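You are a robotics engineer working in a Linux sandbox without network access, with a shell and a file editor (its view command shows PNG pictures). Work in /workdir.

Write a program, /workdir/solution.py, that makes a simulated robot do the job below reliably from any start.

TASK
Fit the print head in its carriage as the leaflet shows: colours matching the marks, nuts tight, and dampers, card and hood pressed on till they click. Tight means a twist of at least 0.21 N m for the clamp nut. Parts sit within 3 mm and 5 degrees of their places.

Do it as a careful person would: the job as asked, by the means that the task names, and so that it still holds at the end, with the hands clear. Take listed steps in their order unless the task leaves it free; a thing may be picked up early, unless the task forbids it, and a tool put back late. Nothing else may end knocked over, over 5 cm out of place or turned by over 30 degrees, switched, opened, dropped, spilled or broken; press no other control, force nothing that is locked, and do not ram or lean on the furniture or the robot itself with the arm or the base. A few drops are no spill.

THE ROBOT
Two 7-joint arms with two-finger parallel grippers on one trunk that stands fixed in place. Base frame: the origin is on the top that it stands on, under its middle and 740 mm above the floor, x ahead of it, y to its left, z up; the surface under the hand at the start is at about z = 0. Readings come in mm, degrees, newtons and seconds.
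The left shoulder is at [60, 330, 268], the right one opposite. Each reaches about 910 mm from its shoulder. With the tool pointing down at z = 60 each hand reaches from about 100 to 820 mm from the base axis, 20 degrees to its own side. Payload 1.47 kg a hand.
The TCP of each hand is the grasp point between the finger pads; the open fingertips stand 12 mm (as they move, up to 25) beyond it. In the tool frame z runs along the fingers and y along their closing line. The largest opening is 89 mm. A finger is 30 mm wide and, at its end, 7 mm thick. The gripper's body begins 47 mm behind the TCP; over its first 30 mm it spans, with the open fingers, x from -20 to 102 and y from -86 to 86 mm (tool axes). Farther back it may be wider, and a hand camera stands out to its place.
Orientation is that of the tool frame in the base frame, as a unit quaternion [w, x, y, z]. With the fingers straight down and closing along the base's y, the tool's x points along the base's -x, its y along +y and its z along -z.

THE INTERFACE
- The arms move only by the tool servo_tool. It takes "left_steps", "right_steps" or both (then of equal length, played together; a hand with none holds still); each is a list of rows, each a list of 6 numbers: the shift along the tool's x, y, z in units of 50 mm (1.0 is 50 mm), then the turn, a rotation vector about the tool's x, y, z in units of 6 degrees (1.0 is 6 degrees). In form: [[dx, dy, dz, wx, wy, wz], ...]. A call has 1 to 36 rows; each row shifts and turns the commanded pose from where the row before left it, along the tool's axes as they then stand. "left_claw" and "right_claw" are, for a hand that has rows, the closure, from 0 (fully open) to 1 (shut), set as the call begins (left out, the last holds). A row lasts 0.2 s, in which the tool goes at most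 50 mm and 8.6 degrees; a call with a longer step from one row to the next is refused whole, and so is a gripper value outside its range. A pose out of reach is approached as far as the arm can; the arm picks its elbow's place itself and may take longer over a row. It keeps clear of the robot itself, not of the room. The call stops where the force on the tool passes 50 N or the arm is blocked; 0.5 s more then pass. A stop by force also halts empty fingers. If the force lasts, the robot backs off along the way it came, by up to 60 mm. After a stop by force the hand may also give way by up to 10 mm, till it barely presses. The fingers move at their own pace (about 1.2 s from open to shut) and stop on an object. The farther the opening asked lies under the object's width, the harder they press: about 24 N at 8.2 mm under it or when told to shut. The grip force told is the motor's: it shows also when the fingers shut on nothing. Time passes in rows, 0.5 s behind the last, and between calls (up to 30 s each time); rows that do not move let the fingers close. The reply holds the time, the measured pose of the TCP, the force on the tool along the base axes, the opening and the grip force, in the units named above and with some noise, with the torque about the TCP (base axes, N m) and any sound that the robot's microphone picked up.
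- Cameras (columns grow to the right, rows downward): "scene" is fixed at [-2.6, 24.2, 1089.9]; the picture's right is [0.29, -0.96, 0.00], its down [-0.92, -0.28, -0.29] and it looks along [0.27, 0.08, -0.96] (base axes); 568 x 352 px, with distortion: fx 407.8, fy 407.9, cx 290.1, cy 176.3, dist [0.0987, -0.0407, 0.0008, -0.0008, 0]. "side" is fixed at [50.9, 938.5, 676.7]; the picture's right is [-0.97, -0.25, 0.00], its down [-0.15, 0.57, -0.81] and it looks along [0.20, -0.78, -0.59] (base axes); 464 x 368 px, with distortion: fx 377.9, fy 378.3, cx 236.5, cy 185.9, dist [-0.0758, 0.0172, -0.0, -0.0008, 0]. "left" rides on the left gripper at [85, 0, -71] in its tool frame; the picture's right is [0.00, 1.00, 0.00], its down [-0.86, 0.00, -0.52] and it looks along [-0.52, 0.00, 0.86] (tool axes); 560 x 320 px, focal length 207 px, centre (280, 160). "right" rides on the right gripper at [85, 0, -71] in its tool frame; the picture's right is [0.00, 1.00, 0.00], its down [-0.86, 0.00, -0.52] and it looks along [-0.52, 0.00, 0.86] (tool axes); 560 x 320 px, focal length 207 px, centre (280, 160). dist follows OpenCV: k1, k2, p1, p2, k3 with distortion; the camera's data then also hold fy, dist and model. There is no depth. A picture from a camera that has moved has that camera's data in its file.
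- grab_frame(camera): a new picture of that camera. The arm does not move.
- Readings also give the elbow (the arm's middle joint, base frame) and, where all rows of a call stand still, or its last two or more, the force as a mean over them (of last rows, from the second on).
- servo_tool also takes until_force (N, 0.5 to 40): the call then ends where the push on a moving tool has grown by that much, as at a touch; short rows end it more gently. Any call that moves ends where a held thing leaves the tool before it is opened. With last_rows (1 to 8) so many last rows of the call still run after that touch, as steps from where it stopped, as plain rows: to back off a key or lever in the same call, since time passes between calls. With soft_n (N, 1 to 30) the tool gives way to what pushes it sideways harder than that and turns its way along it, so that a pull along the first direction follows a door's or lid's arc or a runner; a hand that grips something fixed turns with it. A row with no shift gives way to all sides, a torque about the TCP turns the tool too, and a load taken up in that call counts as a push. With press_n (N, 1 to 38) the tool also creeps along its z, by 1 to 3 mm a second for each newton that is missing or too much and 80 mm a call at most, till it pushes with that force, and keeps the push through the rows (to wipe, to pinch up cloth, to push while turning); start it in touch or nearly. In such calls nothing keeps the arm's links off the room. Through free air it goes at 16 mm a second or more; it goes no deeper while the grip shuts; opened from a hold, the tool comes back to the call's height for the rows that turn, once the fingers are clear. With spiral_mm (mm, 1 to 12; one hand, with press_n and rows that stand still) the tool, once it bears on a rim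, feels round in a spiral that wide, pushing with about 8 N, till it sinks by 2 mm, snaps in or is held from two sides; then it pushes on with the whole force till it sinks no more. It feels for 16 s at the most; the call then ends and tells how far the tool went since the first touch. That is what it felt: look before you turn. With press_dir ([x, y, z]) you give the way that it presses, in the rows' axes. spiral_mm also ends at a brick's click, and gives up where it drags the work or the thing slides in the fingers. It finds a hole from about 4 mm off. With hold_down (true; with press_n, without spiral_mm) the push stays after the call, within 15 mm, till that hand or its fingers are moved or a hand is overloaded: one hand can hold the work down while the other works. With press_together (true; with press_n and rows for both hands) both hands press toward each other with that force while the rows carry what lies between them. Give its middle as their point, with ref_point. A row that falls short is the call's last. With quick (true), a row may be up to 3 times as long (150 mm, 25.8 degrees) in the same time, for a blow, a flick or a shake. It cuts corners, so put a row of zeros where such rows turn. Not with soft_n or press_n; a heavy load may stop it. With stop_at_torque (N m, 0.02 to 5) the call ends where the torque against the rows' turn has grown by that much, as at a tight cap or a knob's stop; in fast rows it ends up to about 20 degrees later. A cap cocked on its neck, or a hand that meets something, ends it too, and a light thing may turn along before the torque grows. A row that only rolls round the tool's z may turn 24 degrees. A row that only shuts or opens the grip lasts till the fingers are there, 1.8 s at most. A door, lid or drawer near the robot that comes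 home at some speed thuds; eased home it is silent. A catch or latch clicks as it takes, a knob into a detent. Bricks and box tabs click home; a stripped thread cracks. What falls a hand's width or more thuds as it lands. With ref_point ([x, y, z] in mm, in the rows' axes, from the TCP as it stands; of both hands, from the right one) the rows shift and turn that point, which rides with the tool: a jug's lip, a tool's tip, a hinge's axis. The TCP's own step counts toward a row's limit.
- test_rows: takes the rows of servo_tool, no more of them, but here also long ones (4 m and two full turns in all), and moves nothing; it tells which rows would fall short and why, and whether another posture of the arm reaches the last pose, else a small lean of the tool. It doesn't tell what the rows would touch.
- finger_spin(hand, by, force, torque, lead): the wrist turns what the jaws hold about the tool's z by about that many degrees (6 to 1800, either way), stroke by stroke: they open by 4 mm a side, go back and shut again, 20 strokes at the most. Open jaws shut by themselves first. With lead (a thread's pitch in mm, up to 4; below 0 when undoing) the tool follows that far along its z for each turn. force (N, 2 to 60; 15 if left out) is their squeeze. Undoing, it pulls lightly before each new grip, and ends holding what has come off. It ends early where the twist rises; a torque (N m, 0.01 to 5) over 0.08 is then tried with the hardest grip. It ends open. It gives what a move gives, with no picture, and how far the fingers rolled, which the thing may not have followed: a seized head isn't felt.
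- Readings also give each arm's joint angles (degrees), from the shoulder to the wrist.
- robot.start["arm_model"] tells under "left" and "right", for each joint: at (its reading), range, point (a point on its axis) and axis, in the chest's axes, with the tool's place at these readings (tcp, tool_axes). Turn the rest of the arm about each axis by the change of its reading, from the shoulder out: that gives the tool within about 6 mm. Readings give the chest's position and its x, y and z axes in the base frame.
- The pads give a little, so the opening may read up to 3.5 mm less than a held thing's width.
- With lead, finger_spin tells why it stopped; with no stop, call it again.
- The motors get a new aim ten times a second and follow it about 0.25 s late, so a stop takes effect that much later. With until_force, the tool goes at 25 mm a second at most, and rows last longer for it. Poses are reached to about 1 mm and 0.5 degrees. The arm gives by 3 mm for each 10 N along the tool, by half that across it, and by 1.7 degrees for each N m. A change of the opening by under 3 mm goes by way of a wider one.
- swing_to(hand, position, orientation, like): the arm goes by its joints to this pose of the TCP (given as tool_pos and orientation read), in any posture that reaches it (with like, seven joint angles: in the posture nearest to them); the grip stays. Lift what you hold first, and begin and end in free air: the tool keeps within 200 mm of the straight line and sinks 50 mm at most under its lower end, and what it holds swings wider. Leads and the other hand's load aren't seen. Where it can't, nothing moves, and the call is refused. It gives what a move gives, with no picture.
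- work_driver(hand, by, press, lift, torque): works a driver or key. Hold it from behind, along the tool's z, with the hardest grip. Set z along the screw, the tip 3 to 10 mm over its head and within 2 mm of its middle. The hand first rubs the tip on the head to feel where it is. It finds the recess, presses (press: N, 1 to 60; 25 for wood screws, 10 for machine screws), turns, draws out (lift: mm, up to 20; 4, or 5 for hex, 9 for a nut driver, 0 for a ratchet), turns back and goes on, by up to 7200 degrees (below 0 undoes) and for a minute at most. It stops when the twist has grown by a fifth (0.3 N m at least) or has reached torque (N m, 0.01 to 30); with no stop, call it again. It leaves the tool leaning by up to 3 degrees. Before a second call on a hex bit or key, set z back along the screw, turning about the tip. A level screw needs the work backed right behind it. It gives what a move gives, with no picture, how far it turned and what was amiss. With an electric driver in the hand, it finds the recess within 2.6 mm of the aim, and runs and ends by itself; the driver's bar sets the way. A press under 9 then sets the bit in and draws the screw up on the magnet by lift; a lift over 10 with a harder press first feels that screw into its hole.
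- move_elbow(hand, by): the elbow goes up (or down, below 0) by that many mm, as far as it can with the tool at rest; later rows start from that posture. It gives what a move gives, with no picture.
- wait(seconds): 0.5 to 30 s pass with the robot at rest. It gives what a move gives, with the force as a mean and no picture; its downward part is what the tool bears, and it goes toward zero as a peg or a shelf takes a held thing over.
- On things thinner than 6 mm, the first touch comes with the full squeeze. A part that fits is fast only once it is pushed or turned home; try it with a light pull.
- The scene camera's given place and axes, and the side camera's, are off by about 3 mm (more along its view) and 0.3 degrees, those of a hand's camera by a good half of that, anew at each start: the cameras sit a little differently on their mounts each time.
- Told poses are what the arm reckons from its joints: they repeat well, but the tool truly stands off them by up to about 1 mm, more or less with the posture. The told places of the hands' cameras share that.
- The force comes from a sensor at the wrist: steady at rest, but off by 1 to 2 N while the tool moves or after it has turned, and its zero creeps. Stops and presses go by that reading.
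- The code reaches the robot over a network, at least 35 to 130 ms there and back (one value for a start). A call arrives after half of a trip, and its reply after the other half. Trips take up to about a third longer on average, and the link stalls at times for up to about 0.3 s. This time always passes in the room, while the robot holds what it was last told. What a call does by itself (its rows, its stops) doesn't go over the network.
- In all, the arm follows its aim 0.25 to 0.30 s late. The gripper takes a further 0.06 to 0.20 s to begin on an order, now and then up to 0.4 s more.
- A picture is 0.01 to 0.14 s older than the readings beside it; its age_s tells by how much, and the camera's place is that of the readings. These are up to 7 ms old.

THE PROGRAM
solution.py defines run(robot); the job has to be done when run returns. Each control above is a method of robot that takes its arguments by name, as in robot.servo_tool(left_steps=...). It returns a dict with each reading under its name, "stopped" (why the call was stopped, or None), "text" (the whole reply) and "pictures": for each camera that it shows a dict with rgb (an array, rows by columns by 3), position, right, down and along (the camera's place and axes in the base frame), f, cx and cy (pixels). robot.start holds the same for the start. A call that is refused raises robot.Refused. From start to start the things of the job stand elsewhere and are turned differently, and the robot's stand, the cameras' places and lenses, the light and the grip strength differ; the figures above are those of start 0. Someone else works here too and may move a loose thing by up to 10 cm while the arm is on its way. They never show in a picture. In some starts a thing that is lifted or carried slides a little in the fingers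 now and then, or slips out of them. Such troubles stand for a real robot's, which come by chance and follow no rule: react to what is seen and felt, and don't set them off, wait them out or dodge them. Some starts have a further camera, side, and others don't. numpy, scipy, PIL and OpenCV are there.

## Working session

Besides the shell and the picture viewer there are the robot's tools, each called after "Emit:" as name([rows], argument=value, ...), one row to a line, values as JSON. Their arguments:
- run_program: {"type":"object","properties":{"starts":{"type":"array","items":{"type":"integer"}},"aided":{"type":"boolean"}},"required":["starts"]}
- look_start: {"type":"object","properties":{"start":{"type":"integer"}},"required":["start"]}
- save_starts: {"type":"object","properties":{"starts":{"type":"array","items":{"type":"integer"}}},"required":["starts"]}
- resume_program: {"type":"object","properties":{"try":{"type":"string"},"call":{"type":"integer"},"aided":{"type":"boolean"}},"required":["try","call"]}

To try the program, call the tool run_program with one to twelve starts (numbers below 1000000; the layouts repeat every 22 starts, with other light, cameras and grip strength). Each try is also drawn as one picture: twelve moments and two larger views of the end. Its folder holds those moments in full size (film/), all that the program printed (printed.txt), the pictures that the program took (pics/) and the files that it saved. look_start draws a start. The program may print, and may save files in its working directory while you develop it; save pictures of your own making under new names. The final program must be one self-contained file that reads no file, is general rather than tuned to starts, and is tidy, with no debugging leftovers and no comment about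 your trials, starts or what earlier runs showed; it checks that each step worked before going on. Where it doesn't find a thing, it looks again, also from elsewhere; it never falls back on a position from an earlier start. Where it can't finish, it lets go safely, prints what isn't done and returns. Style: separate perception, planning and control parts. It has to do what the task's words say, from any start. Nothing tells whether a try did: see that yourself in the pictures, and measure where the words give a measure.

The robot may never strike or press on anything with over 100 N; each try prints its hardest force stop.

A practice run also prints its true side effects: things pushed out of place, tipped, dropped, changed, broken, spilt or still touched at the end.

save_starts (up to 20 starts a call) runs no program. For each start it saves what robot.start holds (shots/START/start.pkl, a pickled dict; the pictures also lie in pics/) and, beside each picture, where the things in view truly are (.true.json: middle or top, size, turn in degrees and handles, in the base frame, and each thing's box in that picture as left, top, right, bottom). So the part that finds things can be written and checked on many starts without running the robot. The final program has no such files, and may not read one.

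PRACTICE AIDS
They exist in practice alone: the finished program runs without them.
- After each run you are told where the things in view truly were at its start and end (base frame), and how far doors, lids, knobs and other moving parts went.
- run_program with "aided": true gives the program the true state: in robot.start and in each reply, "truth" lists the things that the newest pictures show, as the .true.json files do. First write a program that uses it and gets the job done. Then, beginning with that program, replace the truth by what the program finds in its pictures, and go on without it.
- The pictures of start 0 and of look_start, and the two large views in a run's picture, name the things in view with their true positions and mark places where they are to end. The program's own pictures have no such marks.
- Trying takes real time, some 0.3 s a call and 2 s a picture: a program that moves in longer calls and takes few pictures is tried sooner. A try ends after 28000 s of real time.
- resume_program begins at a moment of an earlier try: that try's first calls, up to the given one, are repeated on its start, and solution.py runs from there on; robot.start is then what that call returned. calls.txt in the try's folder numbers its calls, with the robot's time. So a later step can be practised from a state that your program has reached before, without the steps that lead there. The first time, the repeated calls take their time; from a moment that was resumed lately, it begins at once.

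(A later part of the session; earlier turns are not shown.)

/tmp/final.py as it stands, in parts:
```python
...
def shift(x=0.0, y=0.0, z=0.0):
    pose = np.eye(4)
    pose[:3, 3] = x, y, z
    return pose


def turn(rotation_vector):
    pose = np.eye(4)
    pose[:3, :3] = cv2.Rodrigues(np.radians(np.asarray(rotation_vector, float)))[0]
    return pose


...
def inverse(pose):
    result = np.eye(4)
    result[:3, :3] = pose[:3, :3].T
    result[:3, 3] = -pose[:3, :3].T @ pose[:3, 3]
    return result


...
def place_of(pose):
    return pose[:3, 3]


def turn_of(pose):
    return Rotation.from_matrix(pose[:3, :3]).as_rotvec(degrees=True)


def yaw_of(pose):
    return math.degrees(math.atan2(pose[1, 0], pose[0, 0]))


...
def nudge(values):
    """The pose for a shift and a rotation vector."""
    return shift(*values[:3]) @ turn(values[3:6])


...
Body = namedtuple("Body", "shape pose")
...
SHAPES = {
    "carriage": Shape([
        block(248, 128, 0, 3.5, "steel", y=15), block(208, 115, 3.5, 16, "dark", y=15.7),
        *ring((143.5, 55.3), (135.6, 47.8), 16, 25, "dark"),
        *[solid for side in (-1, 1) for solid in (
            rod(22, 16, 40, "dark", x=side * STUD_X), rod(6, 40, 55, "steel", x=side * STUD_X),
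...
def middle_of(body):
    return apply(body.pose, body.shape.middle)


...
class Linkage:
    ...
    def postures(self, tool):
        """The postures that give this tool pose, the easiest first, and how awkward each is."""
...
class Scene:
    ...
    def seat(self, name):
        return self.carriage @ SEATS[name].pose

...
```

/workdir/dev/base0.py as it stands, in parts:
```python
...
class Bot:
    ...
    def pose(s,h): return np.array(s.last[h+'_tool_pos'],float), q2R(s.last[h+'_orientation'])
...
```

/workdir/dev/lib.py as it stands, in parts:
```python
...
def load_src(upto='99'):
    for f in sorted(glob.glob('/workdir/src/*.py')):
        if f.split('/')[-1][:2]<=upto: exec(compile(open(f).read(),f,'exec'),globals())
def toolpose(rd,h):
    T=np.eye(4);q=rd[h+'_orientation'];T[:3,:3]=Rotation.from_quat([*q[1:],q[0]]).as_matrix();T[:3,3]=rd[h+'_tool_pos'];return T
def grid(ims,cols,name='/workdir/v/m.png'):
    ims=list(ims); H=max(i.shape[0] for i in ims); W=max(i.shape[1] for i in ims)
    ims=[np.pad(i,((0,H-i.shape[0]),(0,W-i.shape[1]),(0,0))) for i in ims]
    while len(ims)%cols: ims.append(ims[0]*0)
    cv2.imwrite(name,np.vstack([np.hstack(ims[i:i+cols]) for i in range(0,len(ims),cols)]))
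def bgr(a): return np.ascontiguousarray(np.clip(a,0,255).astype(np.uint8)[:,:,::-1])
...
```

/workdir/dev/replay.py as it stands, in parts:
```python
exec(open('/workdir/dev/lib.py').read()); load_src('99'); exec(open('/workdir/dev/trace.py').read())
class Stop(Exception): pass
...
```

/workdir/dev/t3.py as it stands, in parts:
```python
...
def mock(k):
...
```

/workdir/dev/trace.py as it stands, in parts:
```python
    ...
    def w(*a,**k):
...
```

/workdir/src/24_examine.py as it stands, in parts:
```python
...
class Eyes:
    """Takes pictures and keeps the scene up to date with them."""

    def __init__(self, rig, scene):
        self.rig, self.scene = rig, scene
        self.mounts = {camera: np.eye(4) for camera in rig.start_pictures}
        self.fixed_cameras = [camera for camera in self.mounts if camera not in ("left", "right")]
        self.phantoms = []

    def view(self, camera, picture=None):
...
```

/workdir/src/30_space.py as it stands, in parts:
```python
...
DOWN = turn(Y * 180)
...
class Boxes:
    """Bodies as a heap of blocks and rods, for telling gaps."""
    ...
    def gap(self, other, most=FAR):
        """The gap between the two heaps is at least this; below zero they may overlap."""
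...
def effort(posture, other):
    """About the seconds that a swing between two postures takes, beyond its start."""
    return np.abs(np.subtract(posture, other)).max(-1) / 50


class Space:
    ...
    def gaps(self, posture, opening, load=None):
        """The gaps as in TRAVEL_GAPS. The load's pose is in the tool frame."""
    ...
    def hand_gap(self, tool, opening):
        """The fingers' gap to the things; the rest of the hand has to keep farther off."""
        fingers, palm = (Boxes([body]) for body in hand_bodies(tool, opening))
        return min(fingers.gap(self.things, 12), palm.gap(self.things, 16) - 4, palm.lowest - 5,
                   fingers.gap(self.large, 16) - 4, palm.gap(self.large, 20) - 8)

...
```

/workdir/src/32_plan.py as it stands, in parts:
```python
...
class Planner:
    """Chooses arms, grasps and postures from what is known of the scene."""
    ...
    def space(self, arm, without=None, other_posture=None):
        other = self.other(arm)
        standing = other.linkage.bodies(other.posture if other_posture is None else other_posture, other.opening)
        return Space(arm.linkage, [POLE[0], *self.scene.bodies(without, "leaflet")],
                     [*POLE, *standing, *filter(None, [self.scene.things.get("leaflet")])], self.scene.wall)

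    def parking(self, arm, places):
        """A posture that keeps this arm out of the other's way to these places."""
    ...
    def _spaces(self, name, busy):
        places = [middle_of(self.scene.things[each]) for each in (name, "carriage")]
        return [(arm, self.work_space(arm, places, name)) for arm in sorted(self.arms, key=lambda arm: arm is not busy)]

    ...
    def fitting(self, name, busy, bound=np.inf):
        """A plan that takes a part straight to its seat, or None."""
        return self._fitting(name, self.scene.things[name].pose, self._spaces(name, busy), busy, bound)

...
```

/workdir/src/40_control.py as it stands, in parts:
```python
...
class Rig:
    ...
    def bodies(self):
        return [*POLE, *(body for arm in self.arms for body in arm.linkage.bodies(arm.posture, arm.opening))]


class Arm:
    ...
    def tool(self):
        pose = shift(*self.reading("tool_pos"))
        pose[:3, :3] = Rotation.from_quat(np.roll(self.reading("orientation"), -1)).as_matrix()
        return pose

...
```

View /workdir/start0/pics/000_side.png

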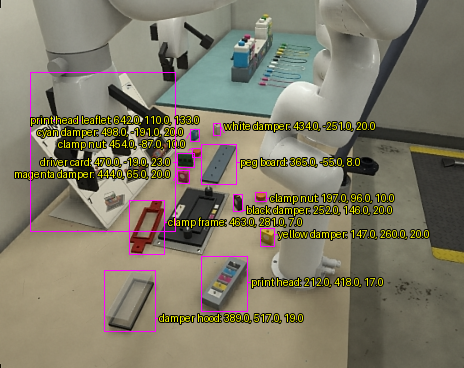

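```bash
cd /workdir && sed -n 28,147p runs/007_start3/trace.txt | cut -c1-200
```

```text
 = find_anywhere peg board (366.2,-56.3,8.0)y89.9t0.0 L0.87 S0.77 M0.71 
 = find_anywhere frame (194.2,290.1,6.4)y-119.0t0.0 L0.86 S0.77 M0.71 
 = find_anywhere head (269.5,502.0,16.5)y61.9t0.0 L0.68 S0.50 M0.53 
 = find_anywhere hood (498.8,418.1,19.0)y122.4t0.0 L0.46 S0.72 M0.62 
 = find_anywhere card (271.3,-213.6,23.0)y50.7t0.0 L0.68 S0.58 M0.59 
 = find_anywhere nut (472.8,271.5,10.0)y125.1t0.0 L0.94 S0.64 M0.62 
 = find_anywhere nut (165.7,93.4,10.0)y-154.5t0.0 L0.91 S0.74 M0.69 
 = find_anywhere cyan (489.4,192.9,20.0)y12.7t0.0 L0.64 S0.80 M0.73 
 = find_anywhere magenta (248.1,140.7,20.0)y15.1t0.0 L0.63 S0.71 M0.67 
 = find_anywhere yellow (282.8,44.2,20.0)y-71.8t0.0 L0.77 S0.61 M0.61 
 = find_anywhere black (227.3,62.7,20.0)y43.4t0.0 L0.52 S0.73 M0.65 
 = find_anywhere white (455.7,38.0,20.0)y77.5t0.0 L0.47 S0.57 M0.54 
> fit head
 > locate head
  #22 swing l  t52 p(254.1,511.3,116.8) F(0.0,-0.3,-0.5) op88.7 q(-41,-32,-2,166,-1,46,108)
  #23 pic left
  #24 swing l  t55 p(279.1,518.3,116.6) F(-0.3,-0.4,-0.9) op88.7 q(-39,-26,-2,162,-2,44,21)
  #25 pic left
  = judged  (193.5,287.9,5.3)y-118.9t0.7 L0.90 S0.84 M0.75 
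  = judged  (193.6,289.0,6.4)y-119.0t0.0 L0.89 S0.82 M0.74 
  = examine frame (193.6,289.0,6.4)y-119.0t0.0 L0.89 S0.82 M0.74 
  = judged  (269.6,502.2,15.8)y61.8t1.3 L0.85 S0.62 M0.61 
  = judged  (269.6,502.2,15.8)y61.7t1.2 L0.85 S0.62 M0.61 
  = judged  (269.6,502.0,15.7)y-118.1t2.1 L0.67 S0.22 M0.31 
  = judged  (270.2,502.9,15.5)y60.5t177.5 L0.48 S0.14 M0.21 
  = judged  (268.4,502.4,19.3)y65.7t99.6 L0.51 S0.10 M0.18 
  = judged  (269.3,502.4,16.5)y61.6t0.0 L0.83 S0.60 M0.60 
  = examine head (269.3,502.4,16.5)y61.6t0.0 L0.83 S0.60 M0.60 
 = fitting head plan[head left c3.7 lean0/0 g(0.0,0.0,36.6) op60/56] 
 > insert 
  > take 
   #26 servo l {'left_claw': 0.33} t58 p(279.0,518.2,116.5) F(-0.4,-0.3,-1.0) op60.0 
   #27 swing l  t59 p(268.4,502.4,96.5) F(-0.8,-0.3,-1.1) op60.0 q(-36,-27,-4,167,-3,41,24)
   #28 pic left
   = judged  (269.4,502.4,16.5)y61.8t0.0 L0.86 S0.57 M0.58 
   = follow head (269.4,502.4,16.5)y61.8t0.0 
   #30 servo l {'until_force': 6} t62 p(269.1,502.0,36.6) F(0.1,-0.1,0.0) op60.0 
   #31 servo l {'left_claw': 1.0} t64 p(269.0,501.9,36.7) F(0.1,-0.1,0.2) op44.0 
   #32 pic left
   = judged  (270.1,502.5,16.4)y61.7t0.1 L0.73 S0.53 M0.55 
   = judged  (269.8,501.9,15.2)y61.8t0.3 L0.75 S0.55 M0.57 
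   = sight_held  (1.0,0.7,36.8)(0.0,-0.1,0.2) 
   #33 servo l  t67 p(269.2,502.2,92.8) F(0.1,0.1,0.0) op0.0  stopped in row 4 (left hand): the held thing left the tool; the commanded pose is now the measured one
   !! take Mishap the head is not in the fingers
 #34 servo l  t69 p(269.3,502.4,132.9) F(0.3,-0.1,-0.2) op0.0 
 > locate head
  #35 swing l  t70 p(278.8,518.8,117.0) F(-0.1,0.0,-0.4) op0.0 q(-39,-26,-2,162,-1,44,20)
  #36 servo l {'left_claw': 0.0} t72 p(278.6,518.3,116.9) F(0.2,0.1,-0.1) op88.7 
  #37 pic left
  #38 swing l  t74 p(285.5,492.9,116.1) F(0.2,0.2,0.0) op88.7 q(-31,-29,-5,164,-4,45,-63)
  #39 pic left
  = judged  (193.5,288.7,5.8)y-118.9t0.3 L0.88 S0.80 M0.73 
  = judged  (193.9,289.2,6.4)y-118.9t0.0 L0.88 S0.79 M0.72 
  = examine frame (193.9,289.2,6.4)y-118.9t0.0 L0.88 S0.79 M0.72 
  = judged  (268.5,498.8,16.4)y59.1t8.5 L0.63 S0.27 M0.35 
  = judged  (266.7,499.0,15.5)y49.4t0.6 L0.85 S0.62 M0.61 
  = judged  (266.6,498.8,15.5)y-130.7t1.1 L0.67 S0.25 M0.33 
  = judged  (266.9,498.8,6.6)y49.4t179.0 L0.64 S0.40 M0.46 
  = judged  (266.0,500.2,15.4)y40.2t96.5 L0.58 S0.18 M0.26 
  = judged  (266.9,499.0,16.5)y49.4t0.0 L0.84 S0.59 M0.59 
  = examine head (266.7,499.0,15.5)y49.4t0.6 L0.85 S0.62 M0.61 
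 = fitting head plan[head left c3.7 lean1/0 g(0.0,0.0,36.6) op60/56] 
 > insert 
  > take 
   #40 servo l {'left_claw': 0.33} t78 p(285.5,492.9,116.0) F(0.2,0.2,-0.2) op60.0 
   #41 swing l  t80 p(265.8,499.3,95.1) F(0.3,0.1,0.0) op60.0 q(-42,-28,3,168,3,40,8)
   #42 pic left
   = judged  (266.8,498.9,15.5)y49.5t0.6 L0.86 S0.55 M0.57 
   = follow head (266.8,498.9,15.5)y49.5t0.6 
   #44 servo l {'until_force': 6} t83 p(266.1,498.9,35.7) F(0.0,-0.2,0.1) op60.0 
   #45 servo l {'left_claw': 1.0} t85 p(266.0,498.8,35.7) F(0.0,-0.3,0.6) op44.0 
   #46 pic left
   = judged  (267.5,498.8,15.6)y49.3t0.4 L0.72 S0.55 M0.57 
   = judged  (267.5,498.9,15.6)y49.3t0.4 L0.72 S0.56 M0.57 
   = sight_held  (0.9,1.0,36.6)(0.0,-0.1,0.1) 
   #47 servo l  t87 p(266.1,498.9,92.2) F(-0.3,0.1,-1.6) op44.0 
  = take  (0.9,1.0,36.6)(0.0,-0.1,0.1) 
  #48 swing l  t90 p(340.2,218.6,108.3) F(-0.2,-0.1,-1.5) op44.0 q(23,-22,-1,160,-0,42,-68)
  #49 pic left
  = judged  (340.0,215.4,88.1)y-90.2t0.2 L0.43 S0.60 M0.54 
  = judged  (340.1,215.4,87.8)y-90.2t0.2 L0.43 S0.62 M0.55 
  = sight_held  (3.1,0.1,36.7)(0.0,-0.1,0.0) 
  = carriage_in head (339.9,218.1,0.0)(0.0,-0.0,-0.2) 
  = line_up  (340.0,221.2,52.7)(-0.0,-0.1,-0.2) (3.1,0.1,36.7)(0.0,-0.1,0.0) 
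  #50 servo l {'until_force': 6} t93 p(340.3,220.7,69.6) F(-0.1,0.1,-1.5) op44.0 
  #51 pic left
  = judged  (340.0,217.6,49.4)y-90.0t0.0 L0.34 S0.62 M0.50 
  = judged  (340.0,217.7,49.3)y-90.0t0.2 L0.35 S0.62 M0.51 
  = sight_held  (2.9,0.2,36.7)(0.1,-0.2,0.0) 
  = carriage_in head (340.0,218.2,-0.0)(0.0,-0.0,-0.1) 
  = line_up  (340.2,221.2,52.7)(-0.1,-0.2,-0.1) (2.9,0.2,36.7)(0.1,-0.2,0.0) 
  #52 servo l  t95 p(340.1,221.6,64.5) F(0.0,0.2,-1.6) op44.0 
  #53 servo l {'until_force': 5} t97 p(339.6,221.8,51.9) F(0.0,0.0,-1.5) op44.0  stopped in row 8 (left hand): the force on the tool changed by as much as was asked; the commanded pose now lies on the
  #54 servo l {'left_claw': 0.37} t98 p(339.8,221.7,52.0) F(0.2,0.0,-0.2) op56.4 
  #55 servo l  t100 p(339.6,221.8,111.8) F(0.0,0.2,-0.2) op56.4 
> fit frame
 > locate frame
  #56 swing l  t102 p(21.3,111.7,314.5) F(0.3,0.1,0.5) op56.4 q(98,-52,1,143,1,89,-70)
  #57 swing r  t104 p(222.7,238.1,89.0) F(-0.7,-0.7,0.8) op88.7 q(67,25,3,113,36,30,101)
  #58 pic right
  #59 swing r  t106 p(252.6,289.7,89.4) F(-1.1,-1.4,1.2) op88.7 q(61,54,7,60,17,77,60)
  #60 pic right
  = judged  (193.7,290.8,6.0)y-119.0t0.0 L0.90 S0.80 M0.73 
  = judged  (194.1,290.6,6.4)y-119.0t0.0 L0.89 S0.80 M0.72 
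  = examine frame (194.1,290.6,6.4)y-119.0t0.0 L0.89 S0.80 M0.72 
 = fitting frame plan[frame left c14.7 lean0/0 g(-32.0,0.0,22.8) op72/68] 
 > insert 
  > take 
   #61 swing r  t110 p(505.5,-93.2,281.0) F(-1.0,-1.2,0.9) op88.7 q(20,10,4,96,8,80,61)
   #62 swing r  t112 p(342.9,-432.0,326.5) F(-0.7,-0.8,0.7) op88.7 q(-20,-35,0,132,0,83,60)
   #63 servo l {'left_claw': 0.19} t114 p(21.3,112.0,314.6) F(0.3,0.3,0.6) op72.4 
   #64 swing l  t116 p(141.1,196.5,292.8) F(0.2,0.1,0.5) op72.4 q(59,-68,0,152,0,96,-70)
   #65 swing l  t118 p(326.9,23.9,353.1) F(-0.7,-0.5,1.9) op72.4 q(57,-46,-19,158,78,30,-73)
   #66 swing l  t120 p(402.5,183.7,188.3) F(-0.6,-0.4,1.0) op72.4 q(56,-36,-27,162,111,-4,-69)
   #67 swing l  t121 p(209.2,318.9,82.2) F(0.1,-0.1,-0.2) op72.4 q(60,-26,-41,164,153,-40,-75)
   #68 pic left
   = judged  (194.0,289.1,6.4)y-119.1t0.0 L0.94 S0.64 M0.63 
   = follow frame (194.0,289.1,6.4)y-119.1t0.0 
   #69 test left hand would fall short: row 4 (row 4: the arm would meet the robot's body; short by 15.0 mm and 0.0 degrees; no clear posture reaches the last pose from here; it does with the tool tur
   !! take Mishap the frame is out of reach that way
```

```bash
cd /workdir && awk '/> fit nut 2/{f=1} f' runs/007_start21/trace.txt | cut -c1-260 | head -130
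```

```text
> fit nut 2
 > locate nut 2
  #89 swing r  t221 p(552.4,-181.5,111.1) F(0.3,-0.1,-0.1) op34.4 q(13,17,4,116,-2,47,108)
  #90 servo r {'right_claw': 0.0} t223 p(552.6,-181.8,110.8) F(0.1,-0.3,0.1) op88.8 
  #91 pic right
  #92 swing r  t226 p(571.4,-162.9,110.8) F(0.0,-0.3,0.0) op88.8 q(12,21,7,110,-4,49,20)
  #93 pic right
  = judged  (486.2,-115.0,19.9)y-129.9t1.4 L0.76 S0.65 M0.63 
  = judged  (486.3,-115.0,20.0)y-129.9t0.0 L0.76 S0.63 M0.62 
  = examine yellow (486.3,-115.0,20.0)y-129.9t0.0 L0.76 S0.63 M0.62 
  = judged  (553.6,-165.3,8.1)y45.3t1.5 L0.93 S0.66 M0.64 
  = judged  (554.1,-165.5,10.0)y45.3t0.0 L0.91 S0.56 M0.57 
  = examine nut (554.1,-165.5,10.0)y45.3t0.0 L0.91 S0.56 M0.57 
 = fitting nut 2 plan[nut 2 right c5.2 lean0/0 g(0.0,0.0,30.0) op44/40] 
 > insert 
  > take 
   #94 servo r {'right_claw': 0.51} t228 p(571.2,-163.0,110.8) F(0.0,-0.2,0.1) op44.0 
   #95 swing r  t232 p(553.7,-165.1,90.3) F(0.5,-0.2,0.2) op44.0 q(23,20,-5,116,3,45,151)
   #96 pic right
   = judged  (552.8,-166.6,10.0)y45.3t0.0 L0.91 S0.53 M0.55 
   = follow nut 2 (552.8,-166.6,10.0)y45.3t0.0 
   #98 servo r {'until_force': 6} t235 p(553.1,-165.9,30.5) F(0.0,0.1,0.2) op44.0 
   #99 servo r {'right_claw': 1.0} t237 p(553.2,-165.9,30.5) F(-0.6,0.0,2.6) op27.7 
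   #100 pic right
   = judged  (552.2,-166.8,10.0)y45.5t0.2 L0.76 S0.37 M0.43 
   = judged  (552.5,-166.6,9.3)y45.5t0.6 L0.78 S0.41 M0.46 
   = sight_held  (1.4,-0.0,30.5)(-0.0,-0.1,0.0) 
   #101 servo r  t239 p(552.9,-166.9,85.6) F(0.0,0.1,-0.1) op27.7 
  = take  (1.4,-0.0,30.5)(-0.0,-0.1,0.0) 
  #102 swing r  t242 p(428.9,-229.9,133.3) F(0.0,0.1,-0.2) op27.7 q(15,-9,-0,143,0,45,60)
  #103 pic right
  = judged  (429.8,-230.7,112.8)y135.1t0.1 L0.55 S0.17 M0.25 
  = judged  (428.9,-229.8,111.9)y135.1t1.9 L0.57 S0.24 M0.32 
  = sight_held  (0.3,-0.0,31.4)(0.0,-1.9,0.0) 
  = carriage_in nut 2 (369.1,-169.5,0.0)(0.0,0.0,-44.9) 
  = line_up  (429.9,-230.0,79.4)(0.7,1.8,-44.9) (0.3,-0.0,31.4)(0.0,-1.9,0.0) 
  #104 servo r {'until_force': 6} t245 p(430.0,-229.8,94.5) F(0.0,0.0,-0.1) op27.7 
  #105 pic right
  = judged  (429.6,-229.3,73.1)y134.9t0.1 L0.45 S0.23 M0.29 
  = judged  (429.8,-229.6,72.8)y134.9t1.4 L0.45 S0.28 M0.33 
  = sight_held  (1.1,-0.0,31.6)(-0.0,-3.4,0.0) 
  = carriage_in nut 2 (369.4,-170.4,-0.0)(0.0,0.0,-44.9) 
  = line_up  (430.1,-231.0,79.6)(1.3,3.2,-44.9) (1.1,-0.0,31.6)(-0.0,-3.4,0.0) 
  #106 servo r  t246 p(430.0,-231.1,89.3) F(-0.1,0.1,-0.1) op27.7 
  #107 servo r {'until_force': 5} t248 p(429.8,-231.4,85.1) F(-0.1,-0.3,0.1) op27.2  stopped in row 4 (right hand): the force on the tool changed by as much as was asked; the commanded pose now lies on the row's line, as far along as the tool got
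  #108 finge r {'by': 1800, 'force': 20, 'torque': 0.3, 'lead': 1.0} t312 p(428.9,-231.6,82.8) F(0.2,-0.2,-0.3) op41.7  fingers rolled: 1000.0 strokes: 7
  #109 servo r {'right_claw': 0.55} t313 p(428.9,-231.6,82.7) F(0.3,0.0,-0.2) op40.3 
  #110 servo r  t315 p(430.0,-233.3,143.3) F(0.5,-0.1,-0.4) op40.3 
> fit black
 > locate black
  #111 swing r  t317 p(264.7,-349.6,119.5) F(0.4,-0.2,0.0) op40.3 q(-4,-52,-2,176,-2,57,116)
  #112 servo r {'right_claw': 0.0} t318 p(264.9,-349.5,119.9) F(0.2,-0.4,0.0) op88.8 
  #113 pic right
  #114 swing r  t321 p(290.2,-343.3,120.2) F(0.4,-0.3,-0.1) op88.8 q(-2,-43,-2,171,-2,52,28)
  #115 pic right
  = judged  (247.1,-253.6,20.5)y-146.9t1.0 L0.32 S0.89 M0.63 
  = judged  (246.7,-252.4,19.0)y-146.7t0.0 L0.33 S0.82 M0.61 
  = examine hood (247.1,-253.6,20.5)y-146.9t1.0 L0.32 S0.89 M0.63 
  = judged  (273.6,-333.0,19.9)y-8.8t0.9 L0.58 S0.76 M0.69 
  = judged  (273.6,-333.0,20.0)y-8.6t0.0 L0.58 S0.76 M0.69 
  = examine black (273.6,-333.0,20.0)y-8.6t0.0 L0.58 S0.76 M0.69 
  = find_anywhere yellow (271.1,-325.4,15.0)y157.4t90.0 L-0.63 S0.04 M0.00 
 = fitting black plan[black left c3.9 lean0/0 g(0.0,0.0,48.0) op30/26] 
 > insert 
  > take 
   #116 swing r  t326 p(170.3,-521.6,314.1) F(0.4,-0.1,-0.3) op88.8 q(-59,-52,-1,143,-0,89,29)
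   #117 servo l {'left_claw': 0.66} t328 p(342.2,227.1,326.3) F(0.3,0.6,0.6) op29.7 
   #118 swing l  t330 p(430.3,-50.0,299.8) F(0.7,1.3,0.9) op29.7 q(44,10,1,93,2,77,57)
   #119 swing l  t333 p(273.4,-333.7,108.1) F(0.3,0.7,0.8) op29.7 q(75,56,-5,52,4,72,-28)
   #120 pic left
   = judged  (275.0,-332.8,20.0)y-7.2t0.0 L0.73 S0.87 M0.77 
   = follow black (275.0,-332.8,20.0)y-7.2t0.0 
   #122 servo l {'until_force': 6} t336 p(275.2,-332.6,48.1) F(-0.1,0.0,0.0) op29.7 
   #123 servo l {'left_claw': 1.0} t338 p(275.2,-332.5,47.9) F(0.0,0.2,-0.1) op14.0 
   #124 pic left
   = judged  (275.6,-333.4,20.0)y-8.2t0.2 L0.60 S0.34 M0.41 
   = judged  (276.3,-332.0,17.4)y-8.1t0.8 L0.65 S0.55 M0.57 
   = sight_held  (-0.4,-1.1,50.5)(-0.7,0.0,-0.2) 
   #125 servo l  t340 p(275.0,-332.6,103.6) F(0.1,0.2,-0.6) op14.0 
  = take  (-0.4,-1.1,50.5)(-0.7,0.0,-0.2) 
  #126 swing l  t342 p(337.2,-138.4,144.0) F(-0.1,-0.3,-0.3) op14.0 q(60,19,-1,107,1,54,-76)
  #127 pic left
  = judged  (338.7,-138.3,113.5)y-44.6t1.0 L0.32 S0.46 M0.41 
  = judged  (339.6,-137.3,113.2)y-44.6t1.8 L0.35 S0.59 M0.50 
  = sight_held  (-2.1,-1.0,50.7)(-1.6,-0.0,-0.2) 
  = carriage_in black (369.4,-168.4,0.0)(0.0,0.0,45.0) 
  = line_up  (335.2,-139.0,90.7)(-0.6,1.5,44.8) (-2.1,-1.0,50.7)(-1.6,-0.0,-0.2) 
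  #128 servo l {'until_force': 6} t344 p(334.8,-138.4,107.5) F(-0.1,-0.4,-0.4) op14.0 
  #129 pic left
  = judged  (338.1,-136.9,76.8)y-45.0t0.2 L0.15 S0.47 M0.32 
  = judged  (338.8,-136.2,76.0)y-45.0t0.4 L0.16 S0.47 M0.33 
  = sight_held  (-2.1,-1.2,50.8)(-1.5,-0.0,-0.2) 
  = carriage_in black (369.4,-169.3,0.0)(0.0,0.0,45.0) 
  = line_up  (335.1,-139.8,90.7)(-0.6,1.5,44.8) (-2.1,-1.2,50.8)(-1.5,-0.0,-0.2) 
  #130 servo l  t346 p(335.6,-140.4,102.3) F(-0.1,-0.1,-0.2) op14.0 
  #131 servo l {'until_force': 5} t347 p(335.9,-140.5,96.9) F(0.0,-0.2,0.3) op14.0  stopped in row 5 (left hand): the force on the tool changed by as much as was asked; the commanded pose now lies on the row's line, as far along as the tool got
  #132 servo l {'press_n': 12} t349 p(336.5,-141.9,96.6) F(-0.9,2.0,11.1) op14.0 
  #133 servo l {'press_n': 20} t351 p(337.5,-143.2,96.5) F(-1.9,3.6,18.4) op14.0 
  #134 servo l {'press_n': 30} t353 p(338.6,-145.2,95.6) F(-2.5,3.8,28.8) op14.3 
  #135 servo l {'left_claw': 0.71} t355 p(338.3,-145.0,96.1) F(-0.1,0.1,0.0) op26.0 
  #136 servo l  t356 p(334.8,-141.3,135.6) F(-0.1,0.1,-0.5) op26.0 
> fit cyan
 > locate cyan
  #137 swing l  t359 p(98.4,112.2,314.3) F(-0.2,-0.2,-0.1) op26.0 q(79,-52,1,143,1,89,-74)
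  #138 swing r  t361 p(421.9,-524.4,281.3) F(0.5,0.0,-0.2) op88.8 q(-27,-13,-2,122,0,71,60)
  #139 swing r  t363 p(632.2,-302.9,119.8) F(0.4,0.0,-0.2) op88.8 q(5,26,-3,101,2,53,91)
  #140 pic right
  #141 swing r  t367 p(651.4,-283.1,120.0) F(0.4,-0.2,-0.1) op88.8 q(6,30,-1,95,0,56,4)
  #142 pic right
  = judged  (650.2,-320.6,19.4)y144.3t1.1 L0.70 S0.48 M0.52 
  = judged  (650.2,-320.7,19.7)y-35.5t1.0 L0.70 S0.48 M0.52 
  = judged  (650.1,-320.6,16.1)y-35.4t178.9 L0.66 S0.39 M0.45 
  = judged  (650.0,-319.6,18.4)y-34.4t87.4 L0.55 S0.35 M0.41 
  = judged  (649.6,-320.9,18.6)y-37.2t86.6 L0.55 S0.31 M0.37 
  = judged  (650.3,-320.7,20.0)y-35.5t0.0 L0.69 S0.47 M0.51 
  = examine magenta (650.3,-320.7,20.0)y-35.5t0.0 L0.69 S0.47 M0.51 
  = judged  (631.4,-284.5,19.4)y-9.6t2.0 L0.67 S0.67 M0.65 
  = judged  (631.8,-284.5,20.0)y-9.9t0.0 L0.66 S0.64 M0.63 
  = examine cyan (631.8,-284.5,20.0)y-9.9t0.0 L0.66 S0.64 M0.63 
  = find_anywhere yellow None 
 = fitting cyan plan[cyan right c3.4 lean0/0 g(-5.0,0.0,41.7) op46/42] 
 > insert 
  > take 
   #143 servo r {'right_claw': 0.48} t370 p(651.4,-283.3,120.0) F(0.2,-0.2,-0.1) op46.5 
   #144 swing r  t372 p(626.6,-284.1,101.7) F(0.3,-0.1,-0.1) op46.5 q(2,27,4,103,-2,50,16)
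   #145 pic right
   = judged  (631.9,-284.2,20.0)y-11.5t0.0 L0.62 S0.77 M0.71 
   = follow cyan (631.9,-284.2,20.0)y-11.5t0.0 
   #147 servo r {'until_force': 6} t375 p(626.9,-283.1,42.0) F(0.0,-0.1,-0.1) op46.5 
   #148 servo r {'right_claw': 1.0} t376 p(626.7,-283.0,41.7) F(-0.2,-0.4,0.3) op30.5 
```

```bash
cd /workdir && awk '/#148 servo/{f=1} f' runs/007_start21/trace.txt | cut -c1-200 | head -30; cat > dev/pics.py <<'E'
exec(open('/workdir/dev/lib.py').read()); import cv2
st,calls=pickle.load(open(glob.glob('/workdir/runs/'+sys.argv[1]+'/rec.pkl')[0],'rb'))
crop=sys.argv[2]=='c'; ims=[]
for n in map(int,sys.argv[3:]):
    p=list(calls[n-1][2]['pictures'].values())[0]; im=bgr(p['rgb'])
    if crop: im=cv2.resize(im[90:290,170:390],None,fx=2.4,fy=2.4,interpolation=cv2.INTER_CUBIC)
    cv2.putText(im,str(n),(4,14),0,.5,(0,0,255),1); ims.append(im)
grid(ims,3 if crop else 2)
E
python3 dev/pics.py 007_start21 c 100 105 124 129 149 154
```

```text
   #148 servo r {'right_claw': 1.0} t376 p(626.7,-283.0,41.7) F(-0.2,-0.4,0.3) op30.5 
   #149 pic right
   = judged  (631.9,-283.9,20.0)y-9.7t0.2 L0.53 S0.55 M0.54 
   = judged  (630.0,-283.6,17.5)y-9.7t1.1 L0.58 S0.60 M0.60 
   = sight_held  (3.6,0.2,44.2)(-0.0,1.0,0.1) 
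   #150 servo r  t378 p(626.7,-283.3,98.4) F(-0.1,-0.1,0.1) op30.5 
  = take  (3.6,0.2,44.2)(-0.0,1.0,0.1) 
  #151 swing r  t380 p(348.8,-150.9,138.1) F(-0.1,0.0,-0.5) op30.5 q(30,-18,2,151,1,47,76)
  #152 pic right
  = judged  (351.2,-153.2,113.8)y-45.0t0.9 L0.53 S0.55 M0.54 
  = judged  (350.8,-152.9,113.1)y-45.0t2.7 L0.54 S0.56 M0.55 
  = sight_held  (3.7,-0.0,44.2)(-0.0,1.0,0.1) 
  = carriage_in cyan (368.9,-169.4,-0.0)(0.0,0.0,-44.7) 
  = line_up  (351.2,-151.8,84.3)(0.4,0.9,-44.6) (3.7,-0.0,44.2)(-0.0,1.0,0.1) 
  #153 servo r {'until_force': 6} t383 p(350.6,-151.8,110.5) F(-0.3,-0.2,1.0) op30.5  stopped in row 3 (right hand): the force on the tool changed by as much as was asked; the commanded pose now lies 
  #154 pic right
  = judged  (352.7,-153.9,86.2)y-44.9t0.5 L0.52 S0.50 M0.51 
  = judged  (353.2,-154.4,87.0)y-44.9t0.6 L0.51 S0.52 M0.52 
  = sight_held  (3.5,-0.1,44.2)(-0.0,1.0,0.1) 
  = carriage_in cyan (368.9,-169.5,-0.0)(0.0,0.0,-45.0) 
  = line_up  (351.4,-152.1,84.2)(0.4,0.9,-44.8) (3.5,-0.1,44.2)(-0.0,1.0,0.1) 
  #155 servo r  t386 p(355.6,-151.3,109.4) F(-3.2,-7.5,29.0) op30.5 
  #156 servo r {'until_force': 5} t387 p(356.9,-151.2,110.7) F(-0.3,-1.4,3.6) op30.5  stopped in row 3 (right hand): the force on the tool changed by as much as was asked; the commanded pose now lies 
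  #157 servo r {'press_n': 12} t389 p(357.7,-151.4,110.2) F(-0.6,-2.8,11.2) op30.5 
  #158 servo r {'press_n': 20} t390 p(359.6,-151.1,110.1) F(-0.6,-5.4,19.1) op30.5 
  #159 servo r {'press_n': 30} t392 p(362.7,-150.5,109.8) F(2.2,-8.1,29.5) op30.5 
  #160 servo r {'right_claw': 0.53} t395 p(363.8,-150.6,111.0) F(0.3,-0.1,0.1) op42.0 
  #161 servo r  t396 p(356.5,-152.1,154.7) F(0.5,-0.1,0.2) op42.0 
> fit magenta
 > locate magenta
```

View /workdir/v/m.png

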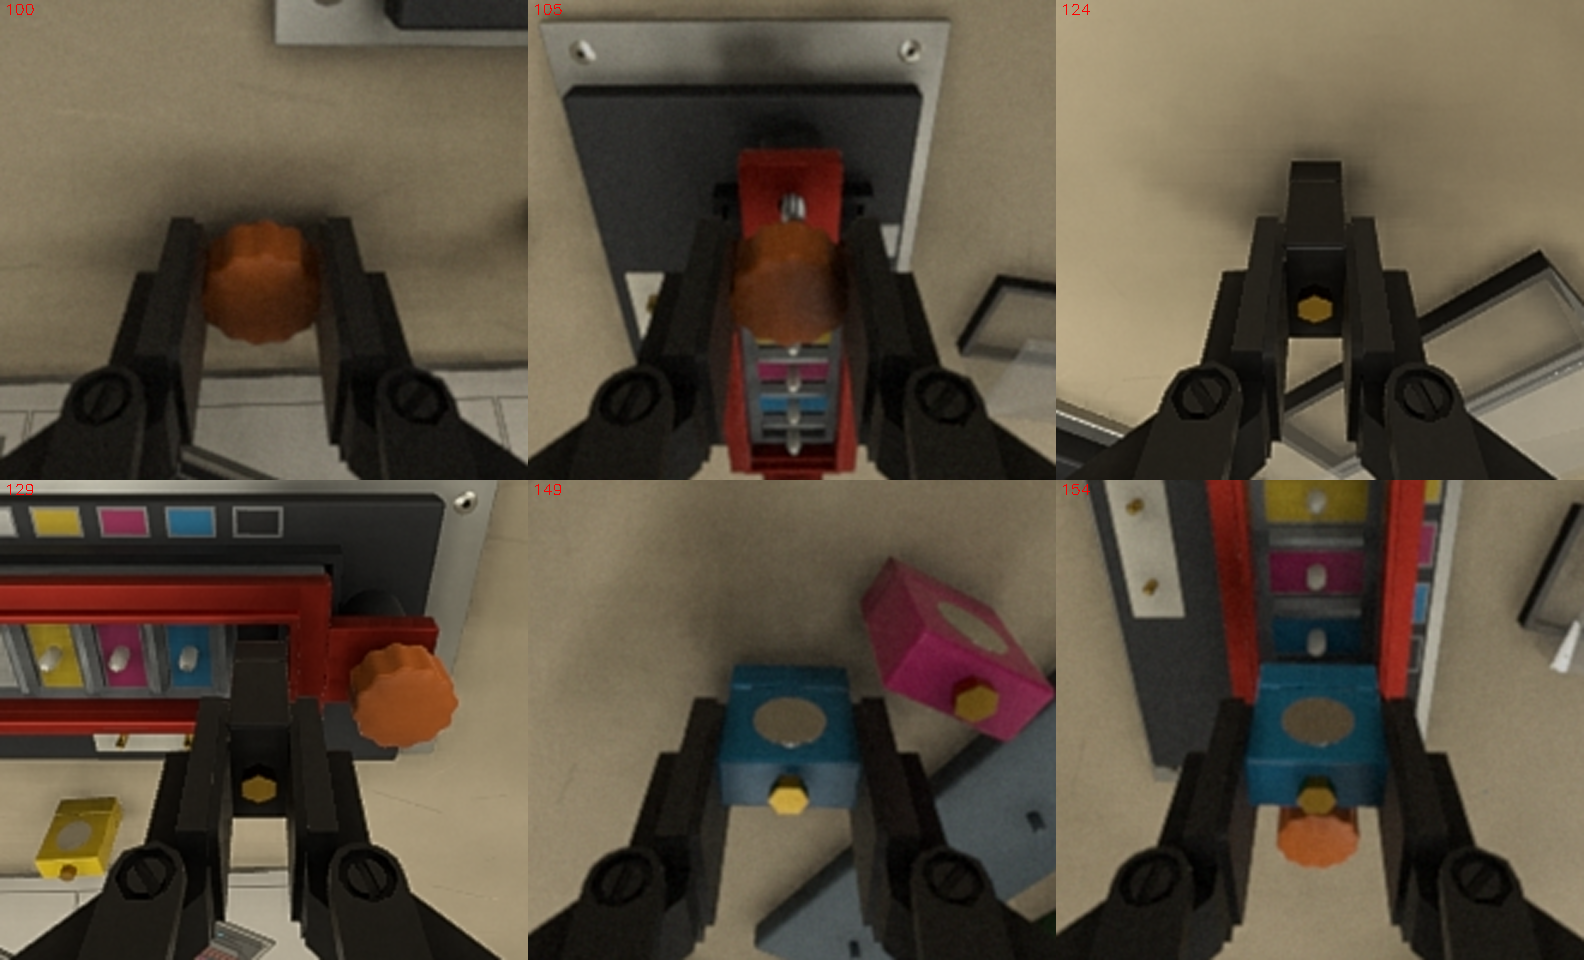

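```bash
cd /workdir && export OMP_NUM_THREADS=1 OPENBLAS_NUM_THREADS=1 && cat > /tmp/a.py <<'E'
import sys; sys.argv=sys.argv[:1]
exec(open('/workdir/dev/t3.py').read())
sc,arms=mock(3); P=Planner(sc,arms); L,R=arms
sc.things['head']=Body(SHAPES['head'],sc.seat('head'))
print(yaw_of(sc.things['frame'].pose))
for q,short in (((60,-26,-41,164,153,-40,-75),44),((56,-25,-38,164,155,-39,102),41)):
    q=np.array(q,float); T=L.linkage.tool(q); S=P.space(L,'frame')
    for dz in (0,short,60):
        ps,c=L.linkage.postures(shift(z=-dz)@T); p=ps[np.argmin(effort(ps,q))]
        b=L.linkage.bodies(p,72)
        print(dz,p.round(),S.gaps(p,72).round(),[[round(Boxes([b[i]]).gap(Boxes([b[j]]),99)) for j in range(3)] for i in range(4,9)])
sp=P._spaces('frame',R)
print(P.parking(L,[middle_of(sc.things[e]) for e in('frame','carriage')]))
S=sp[0][1]
for a in (0,14,32,-14,-32):
  for y in (0,180):
    T=sc.things['frame'].pose@shift(a,0,22.8)@turn(Z*y)@DOWN
    ps,c=R.linkage.postures(T)
    print(a,y,round(S.hand_gap(T,64)),round(S.hand_gap(shift(z=60)@T,64)),len(ps),ps[0].round(),c[0].round(1),S.gaps(ps[0],64).round())
print(P.fitting('frame',R))
E
python3 /tmp/a.py 2>&1 | cut -c1-220 | head -30
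```

```text
61.0
0 [ 59. -26. -40. 164. 154. -40. -76.] [63. 40. 40. 40. 14.] [[99, 99, 20], [99, 89, 70], [99, 21, 58], [36, 46, 99], [17, 14, 99]]
44 [ 69. -15. -52. 165. 153. -27. -76.] [19. 40. 40. 40. 17.] [[99, 99, 15], [99, 75, 68], [70, 28, 49], [36, 85, 99], [17, 23, 99]]
60 [ 74.  -9. -60. 165. 158. -22. -84.] [ 3. 33. 40. 40. 17.] [[99, 99, 13], [99, 82, 71], [59, 31, 57], [31, 99, 99], [17, 31, 99]]
0 [ 58. -26. -39. 164. 154. -39. 104.] [64. 40. 40. 40. 12.] [[99, 99, 20], [99, 89, 69], [99, 19, 57], [36, 46, 99], [17, 12, 99]]
41 [ 66. -16. -49. 166. 153. -28. 104.] [23. 40. 40. 40. 17.] [[99, 99, 16], [99, 76, 66], [71, 25, 46], [36, 83, 99], [17, 21, 99]]
60 [ 67.  -8. -54. 165. 161. -21.  92.] [ 4. 34. 40. 40. 17.] [[99, 99, 16], [99, 86, 70], [58, 25, 55], [30, 99, 99], [17, 32, 99]]
[-60.  -35.    0.  132.    0.   83.  141.8]
0 0 0 -44 12 [  73.   46.    6.   84.   -6.   50. -160.] 1.0 [  3.  40. -48.  40.  40.]
0 180 0 -44 17 [79. 46. -2. 84.  1. 50. 16.] 0.1 [  3.  40. -50.  40.  40.]
14 0 2 -44 11 [  73.   49.    7.   79.   -6.   52. -160.] 1.1 [  3.  40. -58.  40.  40.]
14 180 2 -44 16 [78. 49. -1. 79.  1. 52. 16.] 0.1 [  3.  40. -60.  40.  40.]
32 0 7 -31 10 [  77.   53.   -0.   72.    0.   55. -164.] 1.1 [  3.  35. -64.  40.  40.]
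32 180 7 -31 15 [77. 53. -0. 72.  0. 55. 16.] 0.0 [  3.  35. -64.  40.  40.]
-14 0 -2 -44 13 [  68.   45.   12.   88.  -12.   48. -156.] 1.0 [  3.  40. -36.  40.  40.]
-14 180 -2 -44 18 [80. 44. -2. 89.  2. 48. 16.] 0.1 [  3.  40. -37.  40.  40.]
-32 0 -2 -44 13 [  69.   41.   11.   94.  -10.   46. -156.] 0.9 [  3.  40. -36.  40.  40.]
-32 180 -2 -44 18 [81. 41. -3. 94.  3. 45. 16.] 0.2 [  3.  40. -33.  40.  40.]
Plan(cost=np.float64(14.662630122551787), name='frame', arm=<__main__.A object at 0x7f07a03642f0>, grasp=Grasp(pose=array([[ 1. ,  0. ,  0. , 32. ],
       [ 0. , -1. ,  0. ,  0. ],
       [ 0. ,  0. , -1. , 22.8],
       [ 0. ,  0. ,  0. ,  1. ]]), width=np.float64(56.0), cost=np.float64(7.075757575757576)), pick=Visit(tool=array([[  0.48,   0.87,   0.  , 209.51],
       [  0.87,  -0.48,   0.  , 318.99],
       [  0.  ,   0.  ,  -1.  ,  22.9 ],
       [  0.  ,   0.  ,   0.  ,   1.  ]]), opening=np.float64(72.0), above=array([[  0.48,   0.87,   0.  , 209.51],
       [  0.87,  -0.48,   0.  , 318.99],
       [  0.  ,   0.  ,  -1.  ,  82.9 ],
       [  0.  ,   0.  ,   0.  ,   1.  ]]), posture=array([ 59.57, -26.11, -40.64, 163.73, 153.39, -39.79, -76.  ]), cost=np.float64(6.566279704329207)), put=Visit(tool=array([[  0. ,  -1. ,   0. , 340. ],
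       [ -1. ,  -0. ,   0. , 188. ],
       [  0. ,   0. ,  -1. ,  62.8],
```

```bash
cd /workdir && export OMP_NUM_THREADS=1 OPENBLAS_NUM_THREADS=1 && cat > dev/aimerr.py <<'E'
exec(open('/workdir/dev/lib.py').read()); load_src('15')
for f in sys.argv[1:]:
    st,calls=pickle.load(open(f'/workdir/runs/{f}/rec.pkl','rb')); aim={h:toolpose(st,h) for h in('left','right')}; out=''
    for i,(n,k,r) in enumerate(calls,1):
        if isinstance(r,str) or n not in('servo_tool','swing_to','finger_spin'): continue
        h=k.get('hand') or ('left' if 'left_steps' in k else 'right'); z0=aim[h][2,3]
        if n=='swing_to': aim[h]=toolpose({h+'_orientation':k['orientation'],h+'_tool_pos':k['position']},h)
        elif n=='servo_tool':
            for row in k[h+'_steps']: aim[h]=aim[h]@nudge(np.array(row)*[50,50,50,6,6,6])
        T=toolpose(r,h); e=place_of(T)-place_of(aim[h]); w=turn_of(T@inverse(aim[h]))
        s=f"{'S' if n=='swing_to' else 'dz%.0f'%(aim[h][2,3]-z0)}({e[0]:.1f},{e[1]:.1f},{e[2]:.1f}|{w[2]:.2f}){'!' if r['stopped'] else ''} "
        if n=='swing_to':
            if out.count('(')>2: print(i,out)
            out=''
        out+=s
        if r['stopped'] or n=='finger_spin' or 'press_n' in k: aim[h]=T
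E
python3 dev/aimerr.py 007_start21 007_start3; python3 - <<'E'
import pickle
st,c=pickle.load(open('/workdir/runs/007_start21/rec.pkl','rb')); print(c[107][2]['text']); print(c[132][2]['text'][-300:])
E
```

```text
36 S(-0.2,-0.2,0.1|-0.26) dz-60(0.0,-0.6,-0.2|-0.17) dz0(-0.1,-0.8,-0.0|-0.17) dz56(-0.4,-0.4,-0.1|-0.01) 
45 S(0.5,-0.3,-0.2|0.04) dz-39(0.1,-0.5,-0.3|-0.12) dz-5(-0.2,-0.3,0.3|-0.27) dz-15(-0.3,-0.4,3.2|-0.27)! dz0(0.1,0.0,0.1|0.51) dz60(0.1,-0.1,0.2|0.51) 
59 S(-0.4,0.6,-0.1|-0.12) dz-60(0.2,-0.1,0.0|-0.23) dz0(0.3,-0.3,0.1|-0.23) dz56(0.1,-0.1,0.3|-0.23) 
67 S(-0.1,-1.4,-0.2|0.04) dz-33(-0.1,0.2,0.2|0.12) dz-5(-0.1,-0.1,-0.2|0.17) dz-21(0.8,0.0,3.2|0.17)! dz0(0.1,0.0,-0.1|-0.15) dz60(-0.7,-0.7,-0.4|-0.00) 
80 S(-0.6,-0.1,-0.6|0.00) dz-60(-0.1,-0.2,-0.3|0.00) dz0(-0.0,-0.3,-0.2|0.00) dz56(-0.6,0.1,0.1|-0.11) 
89 S(0.6,-0.3,-0.3|-0.24) dz-40(0.1,-0.2,-0.3|-0.15) dz-5(-0.4,0.3,-0.4|-0.13) dz-13(-0.1,-0.5,7.9|-0.13)! dz0(1.4,-1.7,-1.9|99.38) dz0(0.0,-0.1,0.0|0.00) dz60(-0.5,-0.5,0.0|0.03) 
102 S(-0.4,0.4,0.3|0.08) dz-60(0.3,0.7,0.5|0.23) dz0(0.4,0.7,0.5|0.23) dz56(0.1,-0.3,-0.4|0.23) 
111 S(0.1,-0.5,-0.7|-0.11) dz-40(0.1,0.2,0.1|-0.20) dz-5(-0.0,0.1,-0.3|-0.10) dz-13(-0.2,-0.2,8.5|-0.10)! dz0(-0.9,-0.2,-2.3|-99.58) dz0(0.0,0.0,-0.1|0.00) dz60(-0.7,0.3,0.6|0.00) 
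126 S(-0.2,-0.7,0.1|0.17) dz-60(0.2,0.2,0.1|0.26) dz0(0.2,0.3,-0.1|0.26) dz56(0.0,0.2,-0.4|0.26) 
137 S(-0.1,0.1,0.0|-0.01) dz-36(-0.4,0.6,-0.2|0.03) dz-5(0.1,-0.0,-0.4|0.03) dz-15(0.4,-0.1,9.2|0.14)! dz0(0.6,-1.4,-0.3|-0.00) dz0(1.0,-1.3,-0.1|-0.00) dz0(1.1,-2.0,-0.9|-0.01) dz0(-0.3,0.2,0.5|0.00) dz60(-2.1,4.1,-20.0|0.01) 
151 S(-0.2,-0.5,0.0|0.16) dz-60(-0.1,0.2,0.3|0.27) dz0(-0.3,0.3,0.0|0.27) dz56(-0.3,0.0,0.7|0.27) 
162 S(-0.5,-0.4,0.4|-0.11) dz-36(-0.6,0.0,9.2|-0.17)! dz-14(4.2,0.8,13.2|0.27) dz-28(9.4,1.9,42.6|0.70)! dz0(0.8,-0.2,-0.5|-0.00) dz0(1.9,0.3,-0.1|0.00) dz0(3.1,0.6,-0.3|-0.00) dz0(1.1,-0.1,1.2|0.00) dz60(-7.5,-0.0,-15.1|0.00) 
35 S(-0.9,-0.0,-0.1|0.21) dz-60(-0.3,-0.4,-0.0|0.21) dz0(-0.4,-0.5,0.1|0.21) dz56(-0.2,-0.2,0.2|0.21)! dz40(0.1,0.2,0.1|-0.00) 
48 S(-0.0,0.1,-0.6|0.12) dz-60(-0.5,-0.1,0.0|0.01) dz0(-0.6,-0.2,0.0|0.01) dz56(-0.5,-0.1,0.5|0.01) 
56 S(-0.4,0.2,-0.3|-0.09) dz-39(0.3,-0.5,-0.1|0.17) dz-5(0.1,-0.1,-0.2|0.09) dz-15(-0.4,0.1,2.2|0.09)! dz0(0.2,-0.1,0.1|0.00) dz60(-0.1,-0.3,-0.1|0.00) 
clock: 312.0
left_tool_pos: [342.2, 227.2, 326.4]
left_orientation: [0.0, 0.482, 0.876, 0.001]
left_ft_force: [0.5, 0.8, 0.5]
left_mean force: [0.2, 0.59, 0.53]
left_moment: [-0.11, 0.08, 0.01]
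left_opening: 88.8
left_gripper_force: 0.0
left_joint angles: [17.2, -35.1, 2.1, 132.1, 1.1, 83.0, 141.2]
left_elbow: [-60.0, 365.0, 537.9]
right_tool_pos: [428.9, -231.6, 82.8]
right_orientation: [-0.009, -0.303, 0.953, 0.02]
right_ft_force: [0.2, -0.2, -0.3]
right_mean force: [0.49, 0.09, -0.44]
right_moment: [0.03, 0.06, 0.0]
right_opening: 41.7
right_gripper_force: 0.1
right_joint angles: [7.0, -1.2, 7.1, 145.1, 3.9, 37.4, 155.7]
right_elbow: [104.9, -318.2, 562.0]
chest position: [-0.2, -0.1, 267.9]
chest axes: [[1.0, 0.0, 0.0], [0.0, 1.0, 0.0], [0.0, 0.0, 1.0]]
fingers rolled: 1000.0
strokes: 7
t_gripper_force: 0.1
right_joint angles: [-58.7, -52.0, -0.9, 143.1, -0.6, 88.9, 28.8]
right_elbow: [-44.1, -161.1, 490.1]
left joints allow a turn about the tool's z of: [140.0, -280.0]
chest position: [-0.2, -0.1, 267.9]
chest axes: [[1.0, 0.0, 0.0002], [0.0, 1.0, -0.0001], [-0.0002, 0.0001, 1.0]]
```

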